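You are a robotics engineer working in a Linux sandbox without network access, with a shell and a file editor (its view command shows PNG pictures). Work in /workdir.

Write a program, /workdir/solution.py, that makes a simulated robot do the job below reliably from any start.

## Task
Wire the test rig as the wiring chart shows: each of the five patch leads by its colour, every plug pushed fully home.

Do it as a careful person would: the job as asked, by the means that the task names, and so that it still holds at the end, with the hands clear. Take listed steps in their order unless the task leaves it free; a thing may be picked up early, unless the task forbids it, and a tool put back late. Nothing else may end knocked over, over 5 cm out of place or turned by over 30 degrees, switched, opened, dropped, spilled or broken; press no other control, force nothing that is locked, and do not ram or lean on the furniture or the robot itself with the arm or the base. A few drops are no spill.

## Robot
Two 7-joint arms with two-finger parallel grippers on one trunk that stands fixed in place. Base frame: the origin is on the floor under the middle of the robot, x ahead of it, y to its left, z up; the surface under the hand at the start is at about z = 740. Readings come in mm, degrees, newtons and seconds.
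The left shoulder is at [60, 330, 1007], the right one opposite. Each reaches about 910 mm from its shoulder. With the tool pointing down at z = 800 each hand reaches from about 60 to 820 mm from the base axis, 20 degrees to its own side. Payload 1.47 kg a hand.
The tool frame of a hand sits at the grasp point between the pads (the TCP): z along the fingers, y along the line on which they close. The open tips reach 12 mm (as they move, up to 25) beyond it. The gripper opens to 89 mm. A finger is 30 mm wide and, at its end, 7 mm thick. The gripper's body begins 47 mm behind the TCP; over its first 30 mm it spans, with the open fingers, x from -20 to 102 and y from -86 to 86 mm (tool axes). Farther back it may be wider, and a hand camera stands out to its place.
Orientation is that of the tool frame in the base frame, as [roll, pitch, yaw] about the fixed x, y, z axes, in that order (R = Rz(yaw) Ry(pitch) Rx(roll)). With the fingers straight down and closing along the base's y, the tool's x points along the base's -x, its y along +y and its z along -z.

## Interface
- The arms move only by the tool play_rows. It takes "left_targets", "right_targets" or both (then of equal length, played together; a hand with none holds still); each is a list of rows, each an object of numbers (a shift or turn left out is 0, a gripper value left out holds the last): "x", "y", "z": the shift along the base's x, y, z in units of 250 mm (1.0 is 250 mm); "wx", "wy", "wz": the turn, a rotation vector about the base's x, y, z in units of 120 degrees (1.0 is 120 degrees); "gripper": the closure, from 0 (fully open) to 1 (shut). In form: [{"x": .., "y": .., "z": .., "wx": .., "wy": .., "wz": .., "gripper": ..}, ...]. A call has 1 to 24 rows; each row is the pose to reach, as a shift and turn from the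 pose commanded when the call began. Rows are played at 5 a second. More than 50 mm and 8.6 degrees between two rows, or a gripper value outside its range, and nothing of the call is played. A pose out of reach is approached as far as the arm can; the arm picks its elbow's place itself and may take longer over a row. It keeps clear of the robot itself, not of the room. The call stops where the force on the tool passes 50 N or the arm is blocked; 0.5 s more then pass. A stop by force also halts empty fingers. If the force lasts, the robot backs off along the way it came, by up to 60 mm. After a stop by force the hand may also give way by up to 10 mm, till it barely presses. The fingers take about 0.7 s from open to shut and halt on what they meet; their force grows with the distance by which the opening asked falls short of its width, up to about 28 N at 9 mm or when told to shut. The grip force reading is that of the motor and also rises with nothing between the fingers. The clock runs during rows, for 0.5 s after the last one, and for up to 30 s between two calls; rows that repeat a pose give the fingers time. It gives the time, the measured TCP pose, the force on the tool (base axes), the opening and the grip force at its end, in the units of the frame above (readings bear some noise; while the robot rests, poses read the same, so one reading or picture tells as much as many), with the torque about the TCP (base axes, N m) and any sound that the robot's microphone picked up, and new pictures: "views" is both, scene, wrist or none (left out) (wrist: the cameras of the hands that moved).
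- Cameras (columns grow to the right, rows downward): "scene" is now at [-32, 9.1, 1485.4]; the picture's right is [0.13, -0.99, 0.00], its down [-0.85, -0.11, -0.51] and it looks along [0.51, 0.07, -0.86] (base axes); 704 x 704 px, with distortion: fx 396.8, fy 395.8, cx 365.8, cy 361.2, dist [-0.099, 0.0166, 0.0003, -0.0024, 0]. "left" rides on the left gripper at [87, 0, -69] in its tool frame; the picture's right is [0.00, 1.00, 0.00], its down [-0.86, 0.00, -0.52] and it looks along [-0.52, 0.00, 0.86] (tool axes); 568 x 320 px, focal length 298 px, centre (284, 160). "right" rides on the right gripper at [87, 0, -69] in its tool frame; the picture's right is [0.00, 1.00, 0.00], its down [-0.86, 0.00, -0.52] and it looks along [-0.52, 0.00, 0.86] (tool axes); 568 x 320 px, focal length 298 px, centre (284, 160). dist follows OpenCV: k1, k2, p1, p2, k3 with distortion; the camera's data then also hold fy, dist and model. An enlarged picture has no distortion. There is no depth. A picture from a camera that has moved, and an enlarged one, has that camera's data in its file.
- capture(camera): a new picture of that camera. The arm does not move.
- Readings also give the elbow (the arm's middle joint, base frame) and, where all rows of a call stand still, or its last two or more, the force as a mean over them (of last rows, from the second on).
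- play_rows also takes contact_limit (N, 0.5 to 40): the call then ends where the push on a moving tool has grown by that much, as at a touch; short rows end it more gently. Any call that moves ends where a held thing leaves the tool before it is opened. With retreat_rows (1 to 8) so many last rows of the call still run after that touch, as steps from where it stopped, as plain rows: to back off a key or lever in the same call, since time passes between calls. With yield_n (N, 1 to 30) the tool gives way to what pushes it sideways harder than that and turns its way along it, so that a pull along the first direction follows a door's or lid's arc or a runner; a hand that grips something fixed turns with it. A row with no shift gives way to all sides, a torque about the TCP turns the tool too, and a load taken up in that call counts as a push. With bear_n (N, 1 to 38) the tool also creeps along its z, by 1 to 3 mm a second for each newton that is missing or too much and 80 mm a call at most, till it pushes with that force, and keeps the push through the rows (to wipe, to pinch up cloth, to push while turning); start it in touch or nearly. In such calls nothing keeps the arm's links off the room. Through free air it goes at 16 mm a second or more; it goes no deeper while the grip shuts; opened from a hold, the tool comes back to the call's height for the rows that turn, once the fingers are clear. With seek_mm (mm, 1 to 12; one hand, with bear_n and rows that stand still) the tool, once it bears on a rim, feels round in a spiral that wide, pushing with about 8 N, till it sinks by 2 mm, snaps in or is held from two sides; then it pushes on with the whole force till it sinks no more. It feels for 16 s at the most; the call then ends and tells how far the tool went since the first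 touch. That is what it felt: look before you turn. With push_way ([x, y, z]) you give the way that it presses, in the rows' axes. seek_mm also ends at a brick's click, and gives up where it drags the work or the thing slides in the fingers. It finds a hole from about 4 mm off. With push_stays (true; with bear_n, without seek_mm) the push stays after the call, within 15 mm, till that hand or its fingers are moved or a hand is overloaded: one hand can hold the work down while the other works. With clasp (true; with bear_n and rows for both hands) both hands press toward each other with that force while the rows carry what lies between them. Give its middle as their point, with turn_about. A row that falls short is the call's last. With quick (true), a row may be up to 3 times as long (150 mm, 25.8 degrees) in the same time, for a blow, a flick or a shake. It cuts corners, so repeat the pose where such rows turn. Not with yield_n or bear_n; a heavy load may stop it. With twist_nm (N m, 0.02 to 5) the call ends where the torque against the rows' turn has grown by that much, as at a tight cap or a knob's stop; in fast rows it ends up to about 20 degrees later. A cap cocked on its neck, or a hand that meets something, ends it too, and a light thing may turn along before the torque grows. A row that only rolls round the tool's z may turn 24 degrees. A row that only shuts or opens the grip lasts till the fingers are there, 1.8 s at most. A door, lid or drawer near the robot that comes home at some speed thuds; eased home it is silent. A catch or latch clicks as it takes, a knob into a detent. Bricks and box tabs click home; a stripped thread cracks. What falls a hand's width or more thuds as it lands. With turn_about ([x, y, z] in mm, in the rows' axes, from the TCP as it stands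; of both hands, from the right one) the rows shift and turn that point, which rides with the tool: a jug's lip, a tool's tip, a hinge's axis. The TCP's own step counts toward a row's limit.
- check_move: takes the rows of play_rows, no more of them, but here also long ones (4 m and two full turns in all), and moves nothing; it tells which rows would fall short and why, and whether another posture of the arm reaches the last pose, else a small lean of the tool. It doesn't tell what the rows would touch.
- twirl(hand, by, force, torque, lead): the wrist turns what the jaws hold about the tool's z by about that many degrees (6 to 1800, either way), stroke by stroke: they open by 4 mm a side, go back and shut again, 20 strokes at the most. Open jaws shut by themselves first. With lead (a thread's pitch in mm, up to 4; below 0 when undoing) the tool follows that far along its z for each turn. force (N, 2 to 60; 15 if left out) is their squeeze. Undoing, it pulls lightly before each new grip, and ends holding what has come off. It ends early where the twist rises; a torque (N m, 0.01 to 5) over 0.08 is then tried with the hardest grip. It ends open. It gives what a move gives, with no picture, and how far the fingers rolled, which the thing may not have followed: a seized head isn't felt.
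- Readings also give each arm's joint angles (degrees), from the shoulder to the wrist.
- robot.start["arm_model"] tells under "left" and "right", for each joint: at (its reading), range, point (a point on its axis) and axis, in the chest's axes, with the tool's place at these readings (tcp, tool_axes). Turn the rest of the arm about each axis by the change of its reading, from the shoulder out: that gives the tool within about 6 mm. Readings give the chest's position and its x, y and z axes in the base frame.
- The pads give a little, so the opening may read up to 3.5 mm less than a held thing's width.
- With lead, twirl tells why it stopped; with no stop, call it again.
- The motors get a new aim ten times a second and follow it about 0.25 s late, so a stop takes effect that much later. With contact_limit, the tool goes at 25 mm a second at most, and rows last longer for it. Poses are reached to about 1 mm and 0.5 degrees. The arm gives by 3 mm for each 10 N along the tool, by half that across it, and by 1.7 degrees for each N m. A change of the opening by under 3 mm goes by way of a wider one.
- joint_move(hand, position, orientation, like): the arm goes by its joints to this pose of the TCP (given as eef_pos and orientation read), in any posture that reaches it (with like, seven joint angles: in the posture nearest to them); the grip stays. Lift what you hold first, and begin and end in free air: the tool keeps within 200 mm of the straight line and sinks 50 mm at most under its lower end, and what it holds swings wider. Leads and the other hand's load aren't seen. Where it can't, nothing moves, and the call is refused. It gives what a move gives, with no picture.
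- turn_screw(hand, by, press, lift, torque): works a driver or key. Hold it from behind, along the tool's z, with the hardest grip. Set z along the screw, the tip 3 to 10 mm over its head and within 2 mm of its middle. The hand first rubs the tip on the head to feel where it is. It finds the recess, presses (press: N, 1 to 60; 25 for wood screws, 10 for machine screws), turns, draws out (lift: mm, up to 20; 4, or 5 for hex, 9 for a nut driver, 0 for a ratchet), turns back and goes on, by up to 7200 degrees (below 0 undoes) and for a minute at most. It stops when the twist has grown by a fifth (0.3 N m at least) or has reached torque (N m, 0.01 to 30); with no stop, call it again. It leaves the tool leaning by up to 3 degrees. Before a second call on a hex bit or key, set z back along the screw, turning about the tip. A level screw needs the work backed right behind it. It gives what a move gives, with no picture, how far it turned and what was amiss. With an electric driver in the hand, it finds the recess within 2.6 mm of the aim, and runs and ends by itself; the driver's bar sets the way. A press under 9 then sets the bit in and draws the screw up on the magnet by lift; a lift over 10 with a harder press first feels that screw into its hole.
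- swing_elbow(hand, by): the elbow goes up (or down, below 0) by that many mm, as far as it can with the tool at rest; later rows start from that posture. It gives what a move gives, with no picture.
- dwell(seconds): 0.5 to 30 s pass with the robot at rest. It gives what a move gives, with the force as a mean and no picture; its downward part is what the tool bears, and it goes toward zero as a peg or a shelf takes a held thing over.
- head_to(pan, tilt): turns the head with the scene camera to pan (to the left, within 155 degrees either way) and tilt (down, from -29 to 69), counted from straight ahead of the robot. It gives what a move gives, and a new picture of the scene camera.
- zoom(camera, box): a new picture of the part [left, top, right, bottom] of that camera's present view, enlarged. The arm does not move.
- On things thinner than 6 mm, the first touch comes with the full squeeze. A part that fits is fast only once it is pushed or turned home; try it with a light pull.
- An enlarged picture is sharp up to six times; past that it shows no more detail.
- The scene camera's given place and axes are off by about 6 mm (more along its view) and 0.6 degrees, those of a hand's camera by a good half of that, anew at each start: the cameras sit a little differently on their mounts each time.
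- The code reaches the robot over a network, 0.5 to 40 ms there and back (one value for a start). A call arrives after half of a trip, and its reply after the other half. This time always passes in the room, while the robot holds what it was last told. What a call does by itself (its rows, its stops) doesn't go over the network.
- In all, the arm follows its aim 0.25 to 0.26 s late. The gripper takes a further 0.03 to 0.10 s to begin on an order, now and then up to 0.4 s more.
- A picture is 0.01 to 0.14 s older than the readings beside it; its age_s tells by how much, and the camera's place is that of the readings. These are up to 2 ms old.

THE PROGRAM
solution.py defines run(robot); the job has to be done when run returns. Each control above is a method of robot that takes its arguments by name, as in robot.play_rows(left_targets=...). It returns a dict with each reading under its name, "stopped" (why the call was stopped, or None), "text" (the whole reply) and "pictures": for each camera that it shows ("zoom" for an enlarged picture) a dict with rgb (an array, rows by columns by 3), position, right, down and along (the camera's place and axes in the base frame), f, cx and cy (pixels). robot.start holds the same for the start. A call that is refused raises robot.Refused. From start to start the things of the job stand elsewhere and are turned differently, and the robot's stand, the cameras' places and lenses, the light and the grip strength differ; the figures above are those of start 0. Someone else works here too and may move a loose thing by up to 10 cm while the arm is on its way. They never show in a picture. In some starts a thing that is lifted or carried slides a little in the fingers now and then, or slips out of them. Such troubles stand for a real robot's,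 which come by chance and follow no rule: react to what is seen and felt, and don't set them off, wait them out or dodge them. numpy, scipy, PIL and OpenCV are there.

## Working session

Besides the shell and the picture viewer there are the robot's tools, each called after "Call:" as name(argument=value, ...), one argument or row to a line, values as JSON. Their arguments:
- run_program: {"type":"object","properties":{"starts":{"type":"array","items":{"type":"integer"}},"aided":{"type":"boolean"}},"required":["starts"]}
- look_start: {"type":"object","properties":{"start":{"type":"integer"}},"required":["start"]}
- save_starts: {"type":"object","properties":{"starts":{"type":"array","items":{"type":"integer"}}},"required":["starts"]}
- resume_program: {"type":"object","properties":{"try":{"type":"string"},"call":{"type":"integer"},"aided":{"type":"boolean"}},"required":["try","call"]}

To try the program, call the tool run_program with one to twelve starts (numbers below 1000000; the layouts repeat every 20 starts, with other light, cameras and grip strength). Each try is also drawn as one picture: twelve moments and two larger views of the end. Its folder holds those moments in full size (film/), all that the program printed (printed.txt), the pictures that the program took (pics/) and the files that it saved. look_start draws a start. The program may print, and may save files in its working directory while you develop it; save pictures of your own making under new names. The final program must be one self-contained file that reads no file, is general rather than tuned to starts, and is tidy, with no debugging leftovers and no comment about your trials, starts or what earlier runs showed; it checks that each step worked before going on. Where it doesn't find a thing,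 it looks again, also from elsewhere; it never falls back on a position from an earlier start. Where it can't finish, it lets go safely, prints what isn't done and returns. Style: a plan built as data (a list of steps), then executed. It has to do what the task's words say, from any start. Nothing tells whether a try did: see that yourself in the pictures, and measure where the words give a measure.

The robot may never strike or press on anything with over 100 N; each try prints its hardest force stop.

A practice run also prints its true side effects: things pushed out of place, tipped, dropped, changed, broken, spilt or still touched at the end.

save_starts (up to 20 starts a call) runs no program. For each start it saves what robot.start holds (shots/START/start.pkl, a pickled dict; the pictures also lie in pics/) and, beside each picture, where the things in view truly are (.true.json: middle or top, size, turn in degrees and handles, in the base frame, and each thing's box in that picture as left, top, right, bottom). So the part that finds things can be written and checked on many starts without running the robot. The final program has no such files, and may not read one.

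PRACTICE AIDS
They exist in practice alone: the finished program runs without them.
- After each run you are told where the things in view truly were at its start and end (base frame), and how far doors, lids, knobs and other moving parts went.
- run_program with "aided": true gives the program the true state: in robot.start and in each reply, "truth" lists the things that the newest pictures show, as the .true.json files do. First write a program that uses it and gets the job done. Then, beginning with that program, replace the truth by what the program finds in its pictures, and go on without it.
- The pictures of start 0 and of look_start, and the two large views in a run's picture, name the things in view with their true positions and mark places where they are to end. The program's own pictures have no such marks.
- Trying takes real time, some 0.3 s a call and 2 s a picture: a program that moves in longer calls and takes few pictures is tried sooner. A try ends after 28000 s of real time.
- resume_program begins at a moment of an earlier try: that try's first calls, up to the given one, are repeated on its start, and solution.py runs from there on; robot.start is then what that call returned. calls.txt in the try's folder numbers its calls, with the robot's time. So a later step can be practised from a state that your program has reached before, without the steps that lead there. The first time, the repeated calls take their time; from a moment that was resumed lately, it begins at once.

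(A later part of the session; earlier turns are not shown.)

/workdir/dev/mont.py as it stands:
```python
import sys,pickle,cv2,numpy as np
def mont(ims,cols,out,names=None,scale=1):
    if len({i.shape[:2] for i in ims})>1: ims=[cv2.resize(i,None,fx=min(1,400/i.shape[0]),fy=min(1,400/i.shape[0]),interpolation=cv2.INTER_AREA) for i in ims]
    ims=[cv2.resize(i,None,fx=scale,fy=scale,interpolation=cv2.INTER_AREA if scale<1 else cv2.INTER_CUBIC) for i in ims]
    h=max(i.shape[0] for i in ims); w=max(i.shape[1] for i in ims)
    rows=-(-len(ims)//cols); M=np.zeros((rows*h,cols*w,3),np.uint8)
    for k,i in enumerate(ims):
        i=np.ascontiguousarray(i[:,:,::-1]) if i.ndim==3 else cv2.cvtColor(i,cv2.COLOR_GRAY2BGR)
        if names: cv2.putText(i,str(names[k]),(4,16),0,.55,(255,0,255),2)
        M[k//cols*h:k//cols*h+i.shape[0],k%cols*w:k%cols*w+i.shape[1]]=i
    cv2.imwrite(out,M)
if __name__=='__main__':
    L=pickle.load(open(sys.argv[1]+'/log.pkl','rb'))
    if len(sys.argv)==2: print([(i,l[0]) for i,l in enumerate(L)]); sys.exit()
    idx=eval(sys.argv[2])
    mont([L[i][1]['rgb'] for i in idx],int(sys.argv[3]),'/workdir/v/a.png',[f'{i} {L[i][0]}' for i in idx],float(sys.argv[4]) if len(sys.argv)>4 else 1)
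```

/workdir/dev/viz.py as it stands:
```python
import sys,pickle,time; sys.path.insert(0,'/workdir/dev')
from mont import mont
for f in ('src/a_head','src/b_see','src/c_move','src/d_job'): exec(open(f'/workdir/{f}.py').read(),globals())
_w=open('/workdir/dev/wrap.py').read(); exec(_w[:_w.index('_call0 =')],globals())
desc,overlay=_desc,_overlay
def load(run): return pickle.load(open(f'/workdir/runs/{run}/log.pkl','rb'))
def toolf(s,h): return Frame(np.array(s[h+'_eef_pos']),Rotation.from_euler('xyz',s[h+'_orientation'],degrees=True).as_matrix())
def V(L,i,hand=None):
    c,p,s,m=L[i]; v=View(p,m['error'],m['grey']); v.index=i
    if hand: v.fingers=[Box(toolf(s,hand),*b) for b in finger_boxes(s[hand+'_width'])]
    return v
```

```bash
cd /workdir; sed -n "/connect ('black', 'BRIDGE DC -')/,/connect ('blue', 'BRIDGE OUT B/p" runs/023_start126/dev.txt | grep -v "settled\|rig now\|park\|recover" | cut -c1-210; sed -n "/connect ('red', 'BRIDGE DC +')/,/connect ('black/p" runs/023_start102/dev.txt | grep -v "settled\|rig now\|park\|recover" | cut -c1-210
```

```text
256.7 call 159 == connect ('black', 'BRIDGE DC -') cpu 35
  stereo #40 black [254.0, -5.0, 760.0] true [([292.0, 57.0, 750.0], 125.0, 79), ([398.0, 110.0, 827.0], -87.0, 0)]
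     found c[291.3, 57.6, 751.1] psi 8 tilt 78.6 roll 18 [0.85, 0.79] clutter 0.02
  refit #42 c[291.3, 57.8, 750.8] psi 8 tilt 79.1 roll 10 [0.8] true [([292.0, 57.0, 750.0], 125.0, 79)]
  closed left pose [299.0, 63.0, 773.0, 6.0, -10.0, 4.0] nominal [ 4.2  0.  21.9] held [ 4.8  0.  21.9] w 13.7 true [([292.0, 57.0, 750.0], 144.0, 79)]
  after BRIDGE DC - [399.9  34.5 795.4] [([292.0, 57.0, 750.0], 144.0, 79), ([398.0, 110.0, 827.0], -87.0, 0)]
connect black BRIDGE DC -: the black plug has to be laid down afresh
278.0 call 172 == put_down ('left',) cpu 43
    286.6 l n14 [222.8, 38.4, 769.4, 0.0, -0.1, 10.1] F [0.7, 0.2, 1.2] w 12.9 28.2 q [94, 3, -36, 152, 20, 33, -139] el 1298 stopped in row 14 (left hand): touch
296.5 call 180 == connect ('black', 'BRIDGE DC -') cpu 43
296.5 call 180 == look_round () cpu 43
   cannot reach right [101.0, -360.0, 990.0, 0.0, 0.0, 10.0]
   cannot reach right [119.0, -290.0, 990.0, 0.0, 0.0, 10.0]
   cannot reach left [117.0, 239.0, 990.0, 0.0, 0.0, 10.0]
   cannot reach left [70.0, 304.0, 990.0, 0.0, 0.0, 10.0]
  stereo #46 black [265.0, -19.0, 752.0] true [([232.0, 46.0, 749.0], 105.0, 78), ([398.0, 110.0, 827.0], -87.0, 0)]
     found c[342.1, -19.4, 775.8] psi 164 tilt 39.3 roll -11 [0.64, 0.63] clutter 0.026
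     found c[339.0, 18.6, 776.8] psi -154 tilt 34.8 roll 18 [0.54, 0.68] clutter 0.038
  stereo #48 black [253.0, 281.0, 752.0] true [([232.0, 46.0, 749.0], 105.0, 78), ([398.0, 110.0, 827.0], -87.0, 0)]
  stereo #50 black [277.0, -319.0, 752.0] true [([232.0, 46.0, 749.0], 105.0, 78), ([398.0, 110.0, 827.0], -87.0, 0)]
  stereo #52 black [445.0, -12.0, 752.0] true [([232.0, 46.0, 749.0], 105.0, 78), ([398.0, 110.0, 827.0], -87.0, 0)]
     found c[396.1, 108.9, 827.1] psi 55 tilt 7.0 roll 45 [0.71, 0.69] clutter 0.052
  stereo #54 black [433.0, 288.0, 752.0] true [([232.0, 46.0, 749.0], 105.0, 78), ([398.0, 110.0, 827.0], -87.0, 0)]
  stereo #56 black [457.0, -311.0, 752.0] true [([232.0, 46.0, 749.0], 105.0, 78), ([398.0, 110.0, 827.0], -87.0, 0)]
370.9 call 228 == lay_again ('black', 'SUPPLY -') cpu 80
370.9 call 228 == examine ('SUPPLY -',) cpu 80
  standing #58 black ([-0.1, 0.1, -0.2], [0.88, 0.7])
  refit #60 c[396.6, 110.5, 825.7] psi -20 tilt 1.0 roll -25 [0.85] true [([398.0, 110.0, 827.0], -87.0, 0)]
  closed left pose [379.0, 110.0, 847.0, 1.0, 0.0, -29.0] nominal [-6.5  0.  24.3] held [-6.1  0.  24.5] w 13.2 true [([398.0, 110.0, 827.0], -88.0, 0)]
    408.3 l n7 [379.6, 110.3, 871.4, 1.2, 0.4, -28.8] F [-1.0, 0.0, -0.2] w 13.2 27.9 q [59, -17, -21, 157, -58, 28, -91] el 1302 heard: pop
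  way in left yaw 0 gate rise 10 cramp 0
  grip #61 c[399.2, 111.6, 863.5] psi 162 tilt 0.8 roll -22 [0.94 0.89] true [([400.0, 111.0, 863.0], -87.0, 1)] held [-8.1  0.3 23.1] slant 60.8 anchors [[0.5, 0.0, -0.0], [-0.0, -0.4, 0.0]]
   probe False [-0.3 -0.4 -7. ]
    432.7 l n8 [379.2, 109.2, 846.7, 2.4, 0.1, -29.8] F [-4.93, 2.65, 14.95] w 12.8 27.6 q [48, -11, -10, 157, -64, 23, -83] el 1306 heard: snap
   pressed 20 clearance 2.0 True
  after BRIDGE DC - [399.9  34.5 795.4] [([299.0, 55.0, 750.0], 128.0, 79), ([398.0, 110.0, 827.0], -87.0, 0)]
connect black BRIDGE DC -: no loose black plug was within reach
441.5 call 262 == connect ('black', 'BRIDGE DC -') cpu 83
  stereo #63 black [254.0, -5.0, 760.0] true [([299.0, 55.0, 750.0], 128.0, 79), ([398.0, 110.0, 827.0], -87.0, 0)]
     found c[298.3, 55.9, 750.6] psi 8 tilt 77.4 roll 12 [0.87, 0.8] clutter 0.022
  refit #65 c[298.1, 55.6, 750.4] psi 9 tilt 77.9 roll 11 [0.81] true [([299.0, 55.0, 750.0], 128.0, 79)]
  closed left pose [306.0, 60.0, 772.0, 7.0, -10.0, 3.0] nominal [ 4.2  0.  21.9] held [ 3.6 -0.  21.9] w 13.3 true [([299.0, 56.0, 750.0], 151.0, 78)]
  after BRIDGE DC - [399.9  34.5 795.4] [([299.0, 56.0, 750.0], 151.0, 78), ([398.0, 110.0, 827.0], -87.0, 0)]
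connect black BRIDGE DC -: the black plug has to be laid down afresh
458.8 call 275 == put_down ('left',) cpu 87
    467.3 l n14 [222.8, 37.5, 769.4, -0.0, 0.0, 9.9] F [-0.1, 0.0, 1.6] w 13.3 27.8 q [74, 3, -16, 152, 17, 32, -137] el 1296 stopped in row 14 (left hand): touch
476.6 call 283 == connect ('black', 'BRIDGE DC -') cpu 87
476.6 call 283 == look_round () cpu 87
   cannot reach right [101.0, -360.0, 990.0, 0.0, 0.0, 10.0]
   cannot reach right [119.0, -290.0, 990.0, 0.0, 0.0, 10.0]
   cannot reach left [117.0, 239.0, 990.0, 0.0, 0.0, 10.0]
   cannot reach left [70.0, 304.0, 990.0, 0.0, 0.0, 10.0]
  stereo #69 black [265.0, -19.0, 752.0] true [([229.0, 45.0, 749.0], 105.0, 78), ([398.0, 110.0, 827.0], -87.0, 0)]
  stereo #71 black [253.0, 281.0, 752.0] true [([229.0, 45.0, 749.0], 105.0, 78), ([398.0, 110.0, 827.0], -87.0, 0)]
  stereo #73 black [277.0, -319.0, 752.0] true [([229.0, 45.0, 749.0], 105.0, 78), ([398.0, 110.0, 827.0], -87.0, 0)]
  stereo #75 black [445.0, -12.0, 752.0] true [([229.0, 45.0, 749.0], 105.0, 78), ([398.0, 110.0, 827.0], -87.0, 0)]
     found c[396.4, 109.3, 825.8] psi 56 tilt 7.1 roll -41 [0.72, 0.71] clutter 0.052
  stereo #77 black [433.0, 288.0, 752.0] true [([229.0, 45.0, 749.0], 105.0, 78), ([398.0, 110.0, 827.0], -87.0, 0)]
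  stereo #79 black [457.0, -311.0, 752.0] true [([229.0, 45.0, 749.0], 105.0, 78), ([398.0, 110.0, 827.0], -87.0, 0)]
551.4 call 331 == lay_again ('black', 'SUPPLY -') cpu 112
551.4 call 331 == examine ('SUPPLY -',) cpu 112
  standing #81 black ([-0.3, 0.1, 0.1], [0.82, 0.65])
  refit #83 c[396.4, 110.4, 825.7] psi -28 tilt 0.8 roll -29 [0.88] true [([398.0, 110.0, 827.0], -87.0, 0)]
  closed left pose [379.0, 109.0, 847.0, 4.0, 0.0, -29.0] nominal [-6.5  0.  24.3] held [-6.5  0.  23.9] w 13.3 true [([398.0, 110.0, 827.0], -87.0, 0)]
    575.4 l n7 [379.4, 109.3, 872.3, 3.6, 0.5, -29.3] F [-0.1, 0.9, 0.3] w 13.3 28.5 q [64, -17, -25, 156, -60, 31, -87] el 1300 heard: pop
  way in left yaw 0 gate rise 10 cramp 0
  grip #84 c[399.3, 111.8, 863.7] psi 57 tilt 0.3 roll -43 [0.92 0.88] true [([400.0, 111.0, 863.0], -88.0, 0)] held [-8.7  0.5 23.1] slant 60.1 anchors [[0.2, 0.4, -0.0], [0.0, 0.0, 0.0]]
   probe False [-0.   0.2 -6.9]
    600.0 l n8 [378.6, 109.0, 846.1, 2.4, 0.0, -30.5] F [-4.89, 5.49, 14.96] w 13.3 28.0 q [51, -11, -14, 157, -67, 23, -80] el 1302 heard: snap
   pressed 20 clearance 1.4 True
  after BRIDGE DC - [399.9  34.5 795.4] [([244.0, 34.0, 755.0], 130.0, 61), ([398.0, 110.0, 827.0], -88.0, 0)]
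connect black BRIDGE DC -: no loose black plug was within reach
608.6 call 363 == connect ('black', 'BRIDGE DC -') cpu 115
  stereo #86 black [254.0, -5.0, 760.0] true [([244.0, 34.0, 755.0], 130.0, 61), ([398.0, 110.0, 827.0], -88.0, 0)]
     found c[243.9, 35.1, 753.9] psi 34 tilt 58.7 roll -5 [0.93, 0.76] clutter 0.026
  refit #88 c[243.8, 34.6, 753.8] psi 34 tilt 58.9 roll -2 [0.85] true [([244.0, 34.0, 755.0], 130.0, 61)]
  closed left pose [251.0, 39.0, 780.0, 34.0, -0.0, 29.0] nominal [-6.5  0.  24.3] held [-7.2  0.  24.7] w 13.3 true [([244.0, 34.0, 754.0], 123.0, 61)]
  way in left yaw 0 gate rise 10 cramp 0
  grip #89 c[397.8, 36.2, 841.6] psi 3 tilt 5.4 roll 1 [0.92 0.98] true [([399.0, 36.0, 841.0], 92.0, 6)] held [-6.4  0.7 23.6] slant 54.5 anchors [[0.2, 0.3, 0.0], [-0.4, -0.4, 0.0]]
   probe False [-0.1  0.4 -7.5]
    640.7 l n8 [381.0, 33.3, 825.7, 2.8, -0.2, -35.9] F [-6.33, 5.38, 15.13] w 13.4 27.9 q [54, 2, -5, 146, -75, 28, -60] el 1298 heard: snap
   pressed 20 clearance 1.1 True
  after BRIDGE DC - [399.9  34.5 795.4] [([400.0, 34.0, 807.0], 93.0, 0), ([398.0, 110.0, 827.0], -88.0, 0)]
644.5 call 385 == connect ('blue', 'LOAD COM') cpu 122
644.5 call 385 == look_round () cpu 122
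  stereo #94 blue [329.0, -343.0, 752.0] true [([323.0, -343.0, 751.0], -91.0, 90), ([322.0, -383.0, 751.0], -92.0, 90)]
     found c[323.1, -343.0, 753.1] psi -2 tilt 91.3 roll -1 [0.85, 0.89] clutter 0.019
     found c[322.3, -383.0, 753.0] psi -2 tilt 90.6 roll 1 [0.82, 0.86] clutter 0.013
  refit #96 c[321.9, -383.2, 753.6] psi -2 tilt 90.8 roll 1 [0.9] true [([322.0, -383.0, 751.0], -92.0, 90)]
  closed right pose [343.0, -384.0, 773.0, -2.0, 0.0, 61.0] nominal [-8.2  0.  25.3] held [-9.4  0.  25.1] w 13.3 true [([322.0, -383.0, 752.0], -92.0, 90)]
  way in right yaw 15 gate rise 10 cramp 0
  grip #97 c[372.3, -127.5, 841.7] psi -129 tilt 0.3 roll -18 [0.95 0.94] true [([373.0, -128.0, 841.0], -103.0, 0)] held [-11.    0.3  25.6] slant 60.1 anchors [[0.1, -0.1, 0.0], [0.3, -0.8, 0.0]]
    690.5 r n9 [349.5, -121.5, 837.0, -12.8, -0.1, -30.0] F [-0.4, 0.2, 0.3] w 13.3 27.7 q [29, -14, 14, 161, -54, 26, -76] el 1304 stopped in row 9 (right hand): touch
   probe True [-0.1  0.5 -6. ]
    692.6 r n8 [349.8, -121.3, 826.7, -13.2, -0.3, -30.6] F [-7.26, -4.57, 14.47] w 13.3 27.9 q [27, -12, 16, 160, -60, 26, -70] el 1304 heard: snap
   pressed 20 clearance 2.0 True
  after LOAD COM [ 371.5 -126.8  795.4] [([288.0, -54.0, 758.0], -142.0, 53), ([372.0, -127.0, 807.0], -103.0, 1)]
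696.1 call 415 == connect ('blue', 'BRIDGE OUT B') cpu 129
199.9 call 124 == connect ('red', 'BRIDGE DC +') cpu 25
  stereo #30 red [253.0, 154.0, 760.0] true [([320.0, 307.0, 749.0], -170.0, 76), ([399.0, 265.0, 827.0], -59.0, 1)]
     found c[319.7, 306.7, 749.9] psi 10 tilt 72.9 roll 4 [0.87, 0.75] clutter 0.115
206.0 call 130 == lay_again ('red', 'SUPPLY +') cpu 28
206.0 call 130 == examine ('SUPPLY +',) cpu 28
  standing #32 red ([-0.2, -0.1, 0.6], [0.95, 0.94])
  refit #34 c[397.9, 265.2, 825.8] psi 57 tilt 0.9 roll 24 [0.81] true [([399.0, 265.0, 827.0], -59.0, 1)]
  closed left pose [383.0, 256.0, 847.0, 34.0, -0.0, -29.0] nominal [-6.5  0.  24.3] held [-6.6 -0.  24.3] w 13.0 true [([399.0, 266.0, 827.0], -57.0, 1)]
    225.9 l n7 [384.3, 255.4, 870.0, 34.0, -0.2, -29.1] F [-0.2, 0.7, -0.9] w 13.0 27.5 q [23, -27, -1, 165, -47, 34, -86] el 1296 heard: pop
  way in left yaw 30 gate rise 10 cramp 0
  grip #35 c[399.8, 268.1, 862.7] psi -128 tilt 1.4 roll 24 [0.94 0.98] true [([399.0, 267.0, 863.0], -60.0, 1)] held [-8.8  0.1 24.4] slant 61.5 anchors [[-0.1, -0.3, 0.0], [0.8, 2.1, 0.0]]
    247.8 l n9 [382.8, 256.5, 855.7, 30.9, -0.2, -28.6] F [1.3, 0.2, -3.6] w 13.0 27.7 q [4, -26, 17, 168, -38, 24, -95] el 1292 stopped in row 9 (left hand): touch
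   probe True [ 0.   0.7 -7.5]
    249.9 l n8 [383.4, 255.5, 846.7, 31.2, 0.1, -29.2] F [-7.75, 4.25, 14.5] w 13.0 27.9 q [1, -24, 20, 168, -42, 22, -90] el 1295 heard: snap
   pressed 20 clearance 2.4 True
  after BRIDGE DC + [435.1 142.5 795. ] [([302.0, 258.0, 749.0], -137.0, 77), ([399.0, 266.0, 827.0], -59.0, 1)]
connect red BRIDGE DC +: no loose red plug was within reach
258.9 call 160 == connect ('red', 'BRIDGE DC +') cpu 31
  stereo #37 red [253.0, 154.0, 760.0] true [([302.0, 258.0, 749.0], -137.0, 77), ([399.0, 266.0, 827.0], -59.0, 1)]
     found c[302.4, 258.4, 748.0] psi 43 tilt 73.0 roll -1 [0.95, 0.78] clutter 0.024
  refit #39 c[302.6, 258.3, 748.2] psi 44 tilt 73.4 roll -3 [0.97] true [([302.0, 258.0, 749.0], -137.0, 77)]
  closed left pose [305.0, 272.0, 776.0, 38.0, -19.0, 18.0] nominal [-2.2  0.  29.6] held [-1.9 -0.  28.6] w 13.4 true [([300.0, 258.0, 751.0], 159.0, 79)]
  way in left yaw 30 gate rise 10 cramp 0
  grip #40 c[433.3, 141.0, 839.5] psi 30 tilt 7.2 roll -1 [0.81 0.85] true [([433.0, 141.0, 839.0], -149.0, 7)] held [ 0.2 -0.1 27.3] slant 28.6 anchors [[-1.8, -1.7, 0.0], [0.7, 0.9, -0.0]]
  after BRIDGE DC + [435.1 142.5 795. ] [([433.0, 141.0, 839.0], -149.0, 7), ([399.0, 266.0, 827.0], -59.0, 0)]
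connect red BRIDGE DC +: the red plug has slid too far in the fingers
282.2 call 178 == put_down ('left',) cpu 35
    291.4 l n14 [223.4, 127.2, 777.8, 0.2, 0.1, 10.2] F [-0.1, 0.6, 0.5] w 13.2 27.8 q [63, -12, -17, 165, 7, 34, -140] el 1305 stopped in row 13 (left hand): touch
299.7 call 186 == connect ('red', 'BRIDGE DC +') cpu 35
299.7 call 186 == look_round () cpu 35
  stereo #45 red [255.0, 144.0, 752.0] true [([253.0, 142.0, 747.0], -61.0, 90), ([399.0, 266.0, 827.0], -59.0, 0)]
     found c[252.9, 142.1, 745.8] psi 29 tilt 87.7 roll 5 [0.91, 0.88] clutter 0.022
  refit #47 c[253.5, 141.8, 745.8] psi 29 tilt 87.9 roll 3 [0.97] true [([253.0, 142.0, 747.0], -61.0, 90)]
    324.0 l n4 [269.0, 150.4, 777.6, 29.6, -0.2, 33.7] F [-0.8, 0.1, 2.1] w 21.6 0.1 q [81, 6, -58, 151, 39, 55, -159] el 1295 stopped in row 2 (left hand): touch
  closed left pose [269.0, 150.0, 770.0, 29.0, -0.0, 34.0] nominal [-1.   0.  27.9] held [-5.2  0.  34.6] w 13.3 true [([253.0, 141.0, 747.0], -61.0, 90)]
  way in left yaw 15 gate rise 10 cramp 0
  grip #48 c[433.8, 142.8, 838.2] psi 1 tilt 3.3 roll -15 [0.84 0.96] true [([434.0, 143.0, 838.0], -74.0, 3)] held [-4.3 -0.1 34.3] slant 33.0 anchors [[-2.0, -1.2, -0.0], [0.7, 0.9, 0.0]]
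   probe False [ 0.1 -0.6 -7. ]
    340.5 l n8 [405.3, 133.2, 824.7, 16.2, -1.0, -58.1] F [-3.4, 1.91, 14.25] w 13.3 27.9 q [40, 2, 11, 155, -98, 52, -26] el 1297 heard: snap
   pressed 20 clearance 3.5 True
  after BRIDGE DC + [435.1 142.5 795. ] [([435.0, 142.0, 807.0], -73.0, 0), ([399.0, 266.0, 827.0], -59.0, 0)]
343.9 call 218 == connect ('black', 'SUPPLY -') cpu 44
```

```bash
cd /workdir; python3 dev/mont.py runs/023_start126 "[44,45,46,47,69,70]" 3 1.0; python3 dev/t18.py 023_start126 black 2>&1 | tail -20; cat dev/t17.py
```

```text
023_start126 35 black 3.3s ok [0.1 0.3 0.4] [0.89, 0.83] | ok [-0.2  0.8  0.6] [0.86, 0.8] 
023_start126 40 black 5.2s ok [-0.7  0.6  1. ] [0.85, 0.79] 
023_start126 46 black 6.2s  MISSED [[-180.0, 66.0, 9.0]]
023_start126 48 black 2.0s  
023_start126 50 black 1.3s  
023_start126 52 black 4.9s  MISSED [[-12.0, 123.0, 87.0]]
023_start126 54 black 3.3s  
023_start126 56 black 4.4s  
023_start126 63 black 2.3s ok [-0.7  0.9  0.4] [0.85, 0.77] 
023_start126 69 black 6.1s FALSE [-76.  34.  39.] [0.53, 0.69] MISSED [[-183.0, 65.0, 9.0]]
023_start126 71 black 3.7s  
023_start126 73 black 1.3s  
023_start126 75 black 4.4s  MISSED [[-12.0, 123.0, 87.0]]
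023_start126 77 black 3.3s FALSE [ 26. 162.  77.] [0.59, 0.56] 
023_start126 79 black 4.9s  
023_start126 86 black 4.4s ok [-0.1  1.2 -1. ] [0.95, 0.76] 
from viz import *
L=load(sys.argv[1]); ims=[]
col=sys.argv[3]
for i in eval(sys.argv[2]):
    v=V(L,i); im=L[i][1]['rgb'].copy()
    S=plug_spots(v,col,v.scale(L[i][3]['point']))
    for k,(sc,px,way) in enumerate(S[:10]):
        c=(255,0,255)
        cv2.line(im,tuple(px.astype(int)),tuple((px+way*25).astype(int)),c,1); cv2.putText(im,'%d:%.2f'%(k,sc),tuple((px+[5,0]).astype(int)),0,.4,c,1)
    cv2.putText(im,str(i),(3,14),0,.5,(255,255,0),1)
    ims.append(im)
mont(ims,2,'v/a.png')
```

```bash
cd /workdir; python3 dev/mont.py runs/023_start126 "[44,45,46,47,69,70]" 3 1.2
```

```text
(no output)
```

View /workdir/v/a.png

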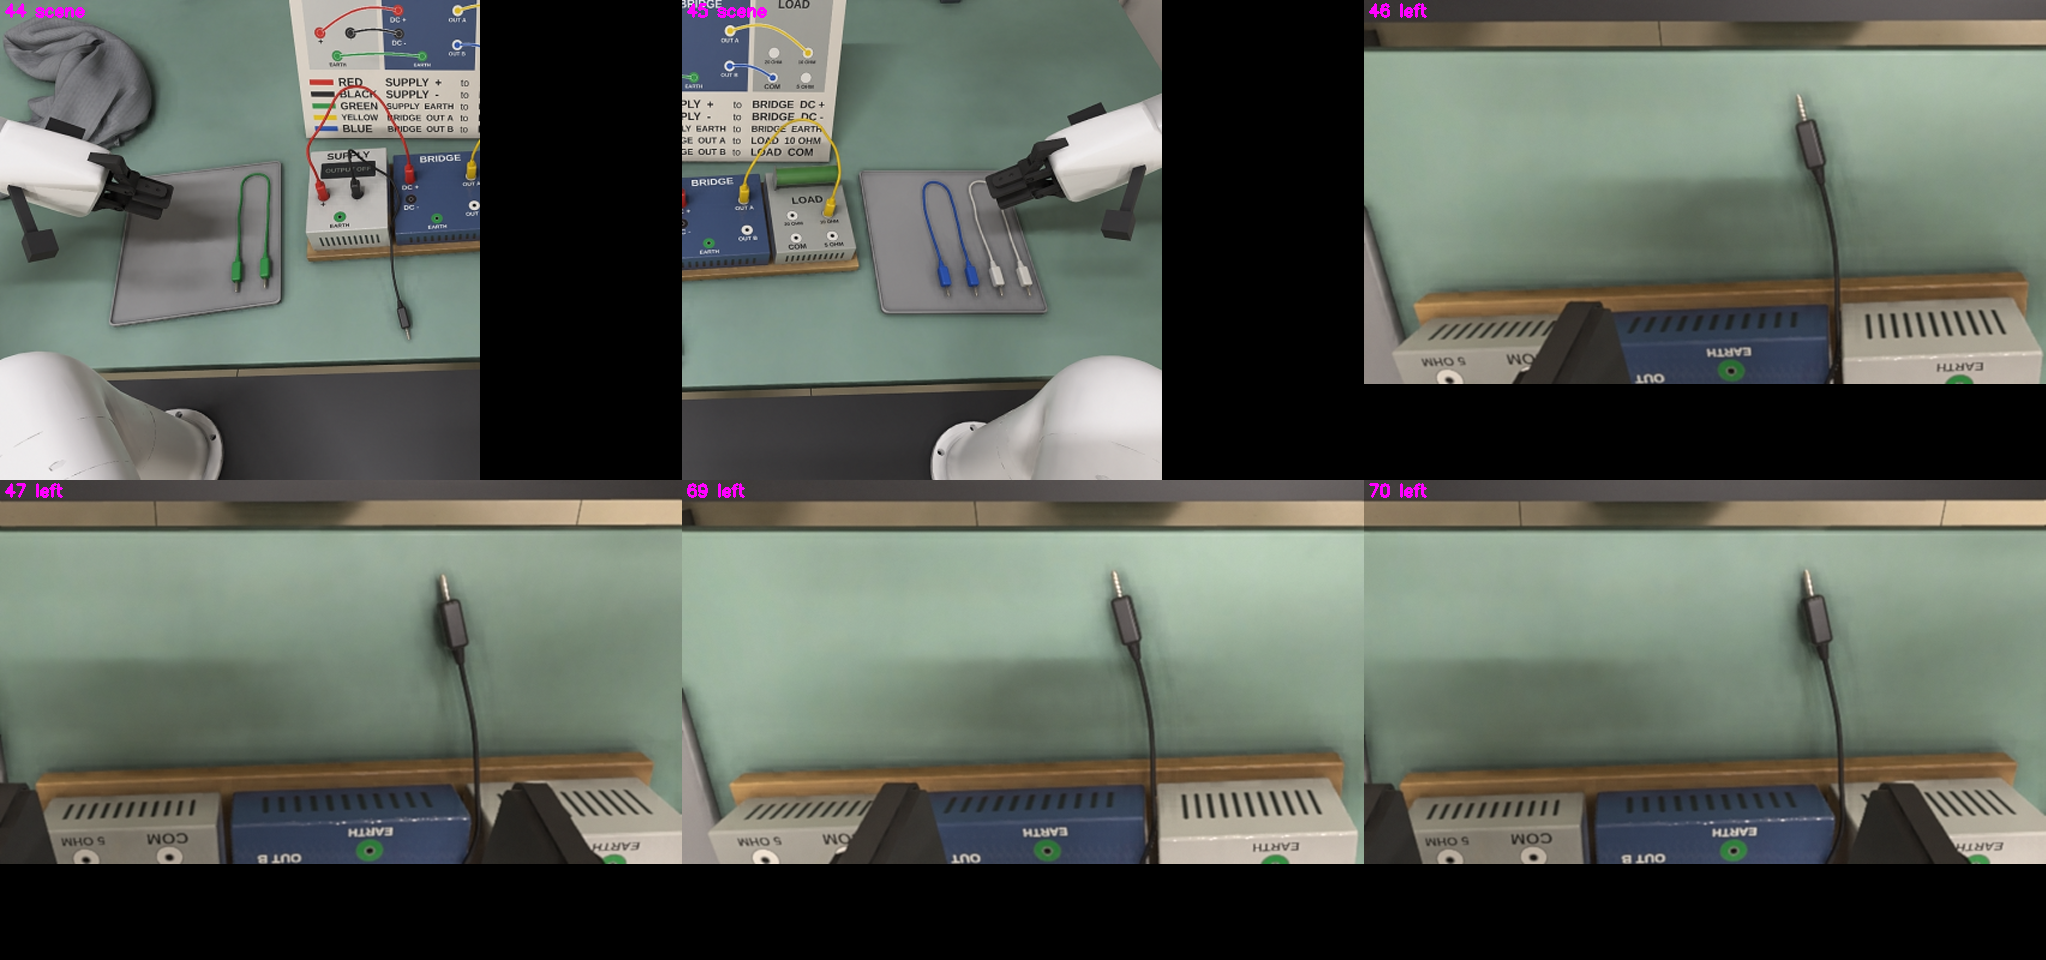

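```bash
cd /workdir; wc -l src/*.py; cat src/a_head.py; cat dev/build.sh
```

```text
  197 src/a_head.py
  354 src/b_see.py
  203 src/c_move.py
  508 src/d_job.py
 1262 total
"""Wire the test rig as its chart shows.

The head camera finds the rig and reads the chart.  Each plug is measured with a hand camera,
taken with a leaning grip so that it can be turned pin down, aimed by sight and pushed till it
snaps home.  While the first plug of a lead is carried, the second one hangs from it and is laid
on the free table in front of the rig, where it is picked up next.

Units are mm, degrees and newtons.  A hand's pose is [x, y, z, yaw, roll, lean]: at zero angles the
fingers point down with the camera toward the robot, and a positive lean tips the wrist away from
the camera's side.
"""
from collections import namedtuple
from contextlib import suppress
from functools import lru_cache
from itertools import islice, product

import cv2
import numpy as np
from scipy.ndimage import maximum_filter
from scipy.optimize import least_squares
from scipy.signal import fftconvolve
from scipy.spatial.transform import Rotation

# The rig in its own frame: from the middle of its foot, x to its back, y to the supply's end.
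SOCKETS = {
    "SUPPLY +": (-12, 172, 75), "SUPPLY -": (-12, 124, 75), "SUPPLY EARTH": (-48, 148, 75),
    "BRIDGE DC +": (22, 48, 55), "BRIDGE DC -": (-13, 48, 55), "BRIDGE EARTH": (-48, 12, 55),
    "BRIDGE OUT A": (22, -44, 55), "BRIDGE OUT B": (-30, -44, 55),
    "LOAD 20 OHM": (-10, -112, 55), "LOAD 10 OHM": (-10, -164, 55),
    "LOAD COM": (-48, -112, 55), "LOAD 5 OHM": (-48, -164, 55),
}
SOCKET_POINTS = np.array(list(SOCKETS.values()), float)
RING_RADIUS = 7.9
RING_COLOURS = {"+": "red", "-": "black", "EARTH": "green"}     # by the last word of a socket's name
RIG_BOXES = [
    ((-80, -205, 0), (80, 205, 15)),    # board
    ((-70, 88, 0), (70, 208, 75)),      # supply
    ((-70, -73, 0), (70, 77, 55)),      # bridge
    ((-70, -193, 0), (70, -83, 55)),    # load
    ((35, -186, 0), (68, -90, 87)),     # resistor
]
GREY_SPOTS = np.array([(x, -138, 55) for x in (-55, -45, -35, -15, -5)]
                      + [(x, y, 55) for x in (-15, 0, 15) for y in (-92, -184)], float)
TABLE_Z = 740.0

# The chart in its own frame: from the middle of its foot, x to its back.  Its diagram repeats
# the rig's sockets at nearly full size.
CHART_LEAN, CHART_HALF_WIDTH, CHART_HEIGHT = 28.0, 213.0, 306.0
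CHART_UP = np.array([np.sin(np.radians(CHART_LEAN)), 0, np.cos(np.radians(CHART_LEAN))])
CHART_DOTS = (np.outer(0.99 * SOCKET_POINTS[:, 0] + 188, CHART_UP)
              + np.outer(0.98 * SOCKET_POINTS[:, 1], [0, 1, 0]))

# A plug in its own frame: from the middle of its body, z along the pin.
FRONT, PIN = 15.0, 16.0                 # z of the body's front face, and the pin's length
PIN_RADIUS = 2.0
BODY = np.array([6.2, 6.2, 14.6])       # half sizes of the body's outline
ROUNDING = 2.5
BOOT = ((-16.5, 3.9), (-23.5, 2.8))     # z and radius at two places of the cone behind the body

# The gripper in the tool frame, with a margin.  The fingers' y counts from the pad's face.
PAD_CORNER = np.array([-15.3, 0.0, 25.0])
FINGER_BOXES = [
    ((-15.3, 0, -17), (15.3, 7, 25)),
    ((-9.5, 7, -20), (9.5, 13.5, 17.5)),
    ((-14, 0, -47), (14, 22, -17)),
]
HAND_BOXES = [
    ((-18, -69, -65), (18, 69, -36)),       # knuckles
    ((-29, -57, -90), (29, 57, -44)),       # body
    ((-41, -57, -150), (41, 57, -90)),
    ((72, -19, -100), (108, 19, -62)),      # camera
    ((35, -15, -128), (80, 15, -82)),
    ((-55, -55, -295), (55, 55, -150)),     # wrist
]
HAND_BOUNDS = ((-45, -90, -300), (110, 90, 30))

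# For each lead colour but black: weights on log R, G, B, and the level that each sum has to pass.
HUES = {
    "red": [((1, -1, 0), 0.70)],
    "green": [((-0.5, 1, -0.5), 0.40), ((-1, 1, 0), 0.25)],
    "yellow": [((0, 1, -1), 1.00), ((1, -1, 0), -0.15)],
    "blue": [((-0.25, -0.75, 1), 0.62)],
}
BLACK_LEVEL = 0.8
COLOURS = [*HUES, "black"]
PALEST = {"red": 0.6, "green": 0.7, "yellow": 0.6, "blue": 0.75, "black": 0.9}     # share of it at a plug's edge

TRAVEL_Z = 990.0        # a hand at this height passes over the wired rig
STAND_OFF = 50.0        # from a plug, for the last look before it is taken
HOVER = PIN + 18.0      # of a plug's front face over its socket, for aiming

# For the left hand, mirrored for the right: a point of the rig, the distance, and yaw, roll, lean.
CALIBRATION_VIEWS = [((-15, 110, 60), 270, (70, 0, 25)), ((-15, 70, 60), 250, (0, 0, 12)),
                     ((-15, 10, 55), 210, (0, 0, -25))]
LEANING_SLANTS = (60, 52, 68, 45, 36)     # grips with which a plug can be put in
UPRIGHT_SLANTS = (15, 30, 0)            # grips that only serve to move it
AIMS = [(0, 0), (0, 0), (1.5, 0), (-1.5, 0), (0, 1.5), (0, -1.5)]       # from the middle of a socket
EASY_POSTURE = [40, -40, -35, 135, -25, 90, -150]
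LEFT_SHOULDER = np.array([60.0, 330.0, 1007.0])
WRIST_BEHIND = 260.0    # from the TCP
WRIST_ROOM = 250.0      # from the shoulder; any nearer, and the elbow folds up against its stop

SIDE = {"left": 1, "right": -1}
UP = np.array([0.0, 0.0, 1.0])
DOWN = np.diag([-1.0, 1.0, -1.0])

Frame = namedtuple("Frame", "at axes")
Box = namedtuple("Box", "frame low high")


class Trouble(Exception):
    """A step did not work; it may be tried again."""


# ---------------------------------------------------------------- geometry

def unit(v):
    return v / np.linalg.norm(v, axis=-1, keepdims=True)


def turn(vector):
    return Rotation.from_rotvec(np.asarray(vector, float), degrees=True).as_matrix()


def standing(x, y, z, yaw):
    return Frame(np.array([x, y, z], float), turn(UP * yaw))


def heading(frame):
    return np.degrees(np.arctan2(frame.axes[1, 0], frame.axes[0, 0]))


def outward(frame, points):
    """Points given in a frame, in the frame's parent."""
    return np.asarray(points, float) @ frame.axes.T + frame.at


def inward(frame, points):
    return (np.asarray(points, float) - frame.at) @ frame.axes


def within(frame, other):
    """Another frame, as seen from a frame."""
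    return Frame(inward(frame, other.at), frame.axes.T @ other.axes)


def attached(frame, local):
    return Frame(outward(frame, local.at), frame.axes @ local.axes)


def nudged(frame, change):
    """A frame shifted along and turned about its own axes."""
    return attached(frame, Frame(np.asarray(change[:3], float), turn(change[3:])))


def carrier(frame, local):
    """The frame from which a frame is seen as local."""
    axes = frame.axes @ local.axes.T
    return Frame(frame.at - axes @ local.at, axes)


def along(at, axis):
    """A frame with its z along an axis and its x as far up as it can be."""
    level = unit(np.cross(axis, UP - [1e-3, 0, 0]))
    return Frame(at, np.stack([np.cross(level, axis), level, axis], 1))


def angle_between(a, b):
    return np.degrees(np.arccos(np.clip(a @ b, -1, 1)))


def pin_tip(plug):
    return outward(plug, [0, 0, FRONT + PIN])


def closest_point(rays):
    """The point nearest to rays (origin, direction), and by how much it misses them."""
    across = [np.eye(3) - np.outer(d, d) for _, d in rays]
    point = np.linalg.solve(sum(across), sum(a @ o for a, (o, _) in zip(across, rays)))
    return point, max(np.linalg.norm(a @ (point - o)) for a, (o, _) in zip(across, rays))


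def inside(boxes, points):
    """Whether any of the points lies in any of the boxes."""
    return any(np.all((local > box.low) & (local < box.high), axis=-1).any()
               for box in boxes for local in [inward(box.frame, points)])


def crossings(box, eye, points):
    """Where the lines from an eye through points enter a box (1 is at the point), or infinity."""
    start = inward(box.frame, eye)
    ways = inward(box.frame, points) - start + 1e-9
    ends = np.stack([(box.low - start) / ways, (box.high - start) / ways])
    enter, leave = ends.min(axis=0).max(axis=-1), ends.max(axis=0).min(axis=-1)
    return np.where((enter < leave) & (leave > 0), enter, np.inf)


#!/bin/bash
# build.sh final | dev [verbose] [experiment file]
cd /workdir
cat src/a_head.py src/b_see.py src/c_move.py src/d_job.py > solution.py
if [ "$1" != final ]; then echo "VERBOSE = ${2:-0}" >> solution.py; cat dev/wrap.py >> solution.py; [ -n "$3" ] && cat "$3" >> solution.py; fi
python3 -c "import solution"
```

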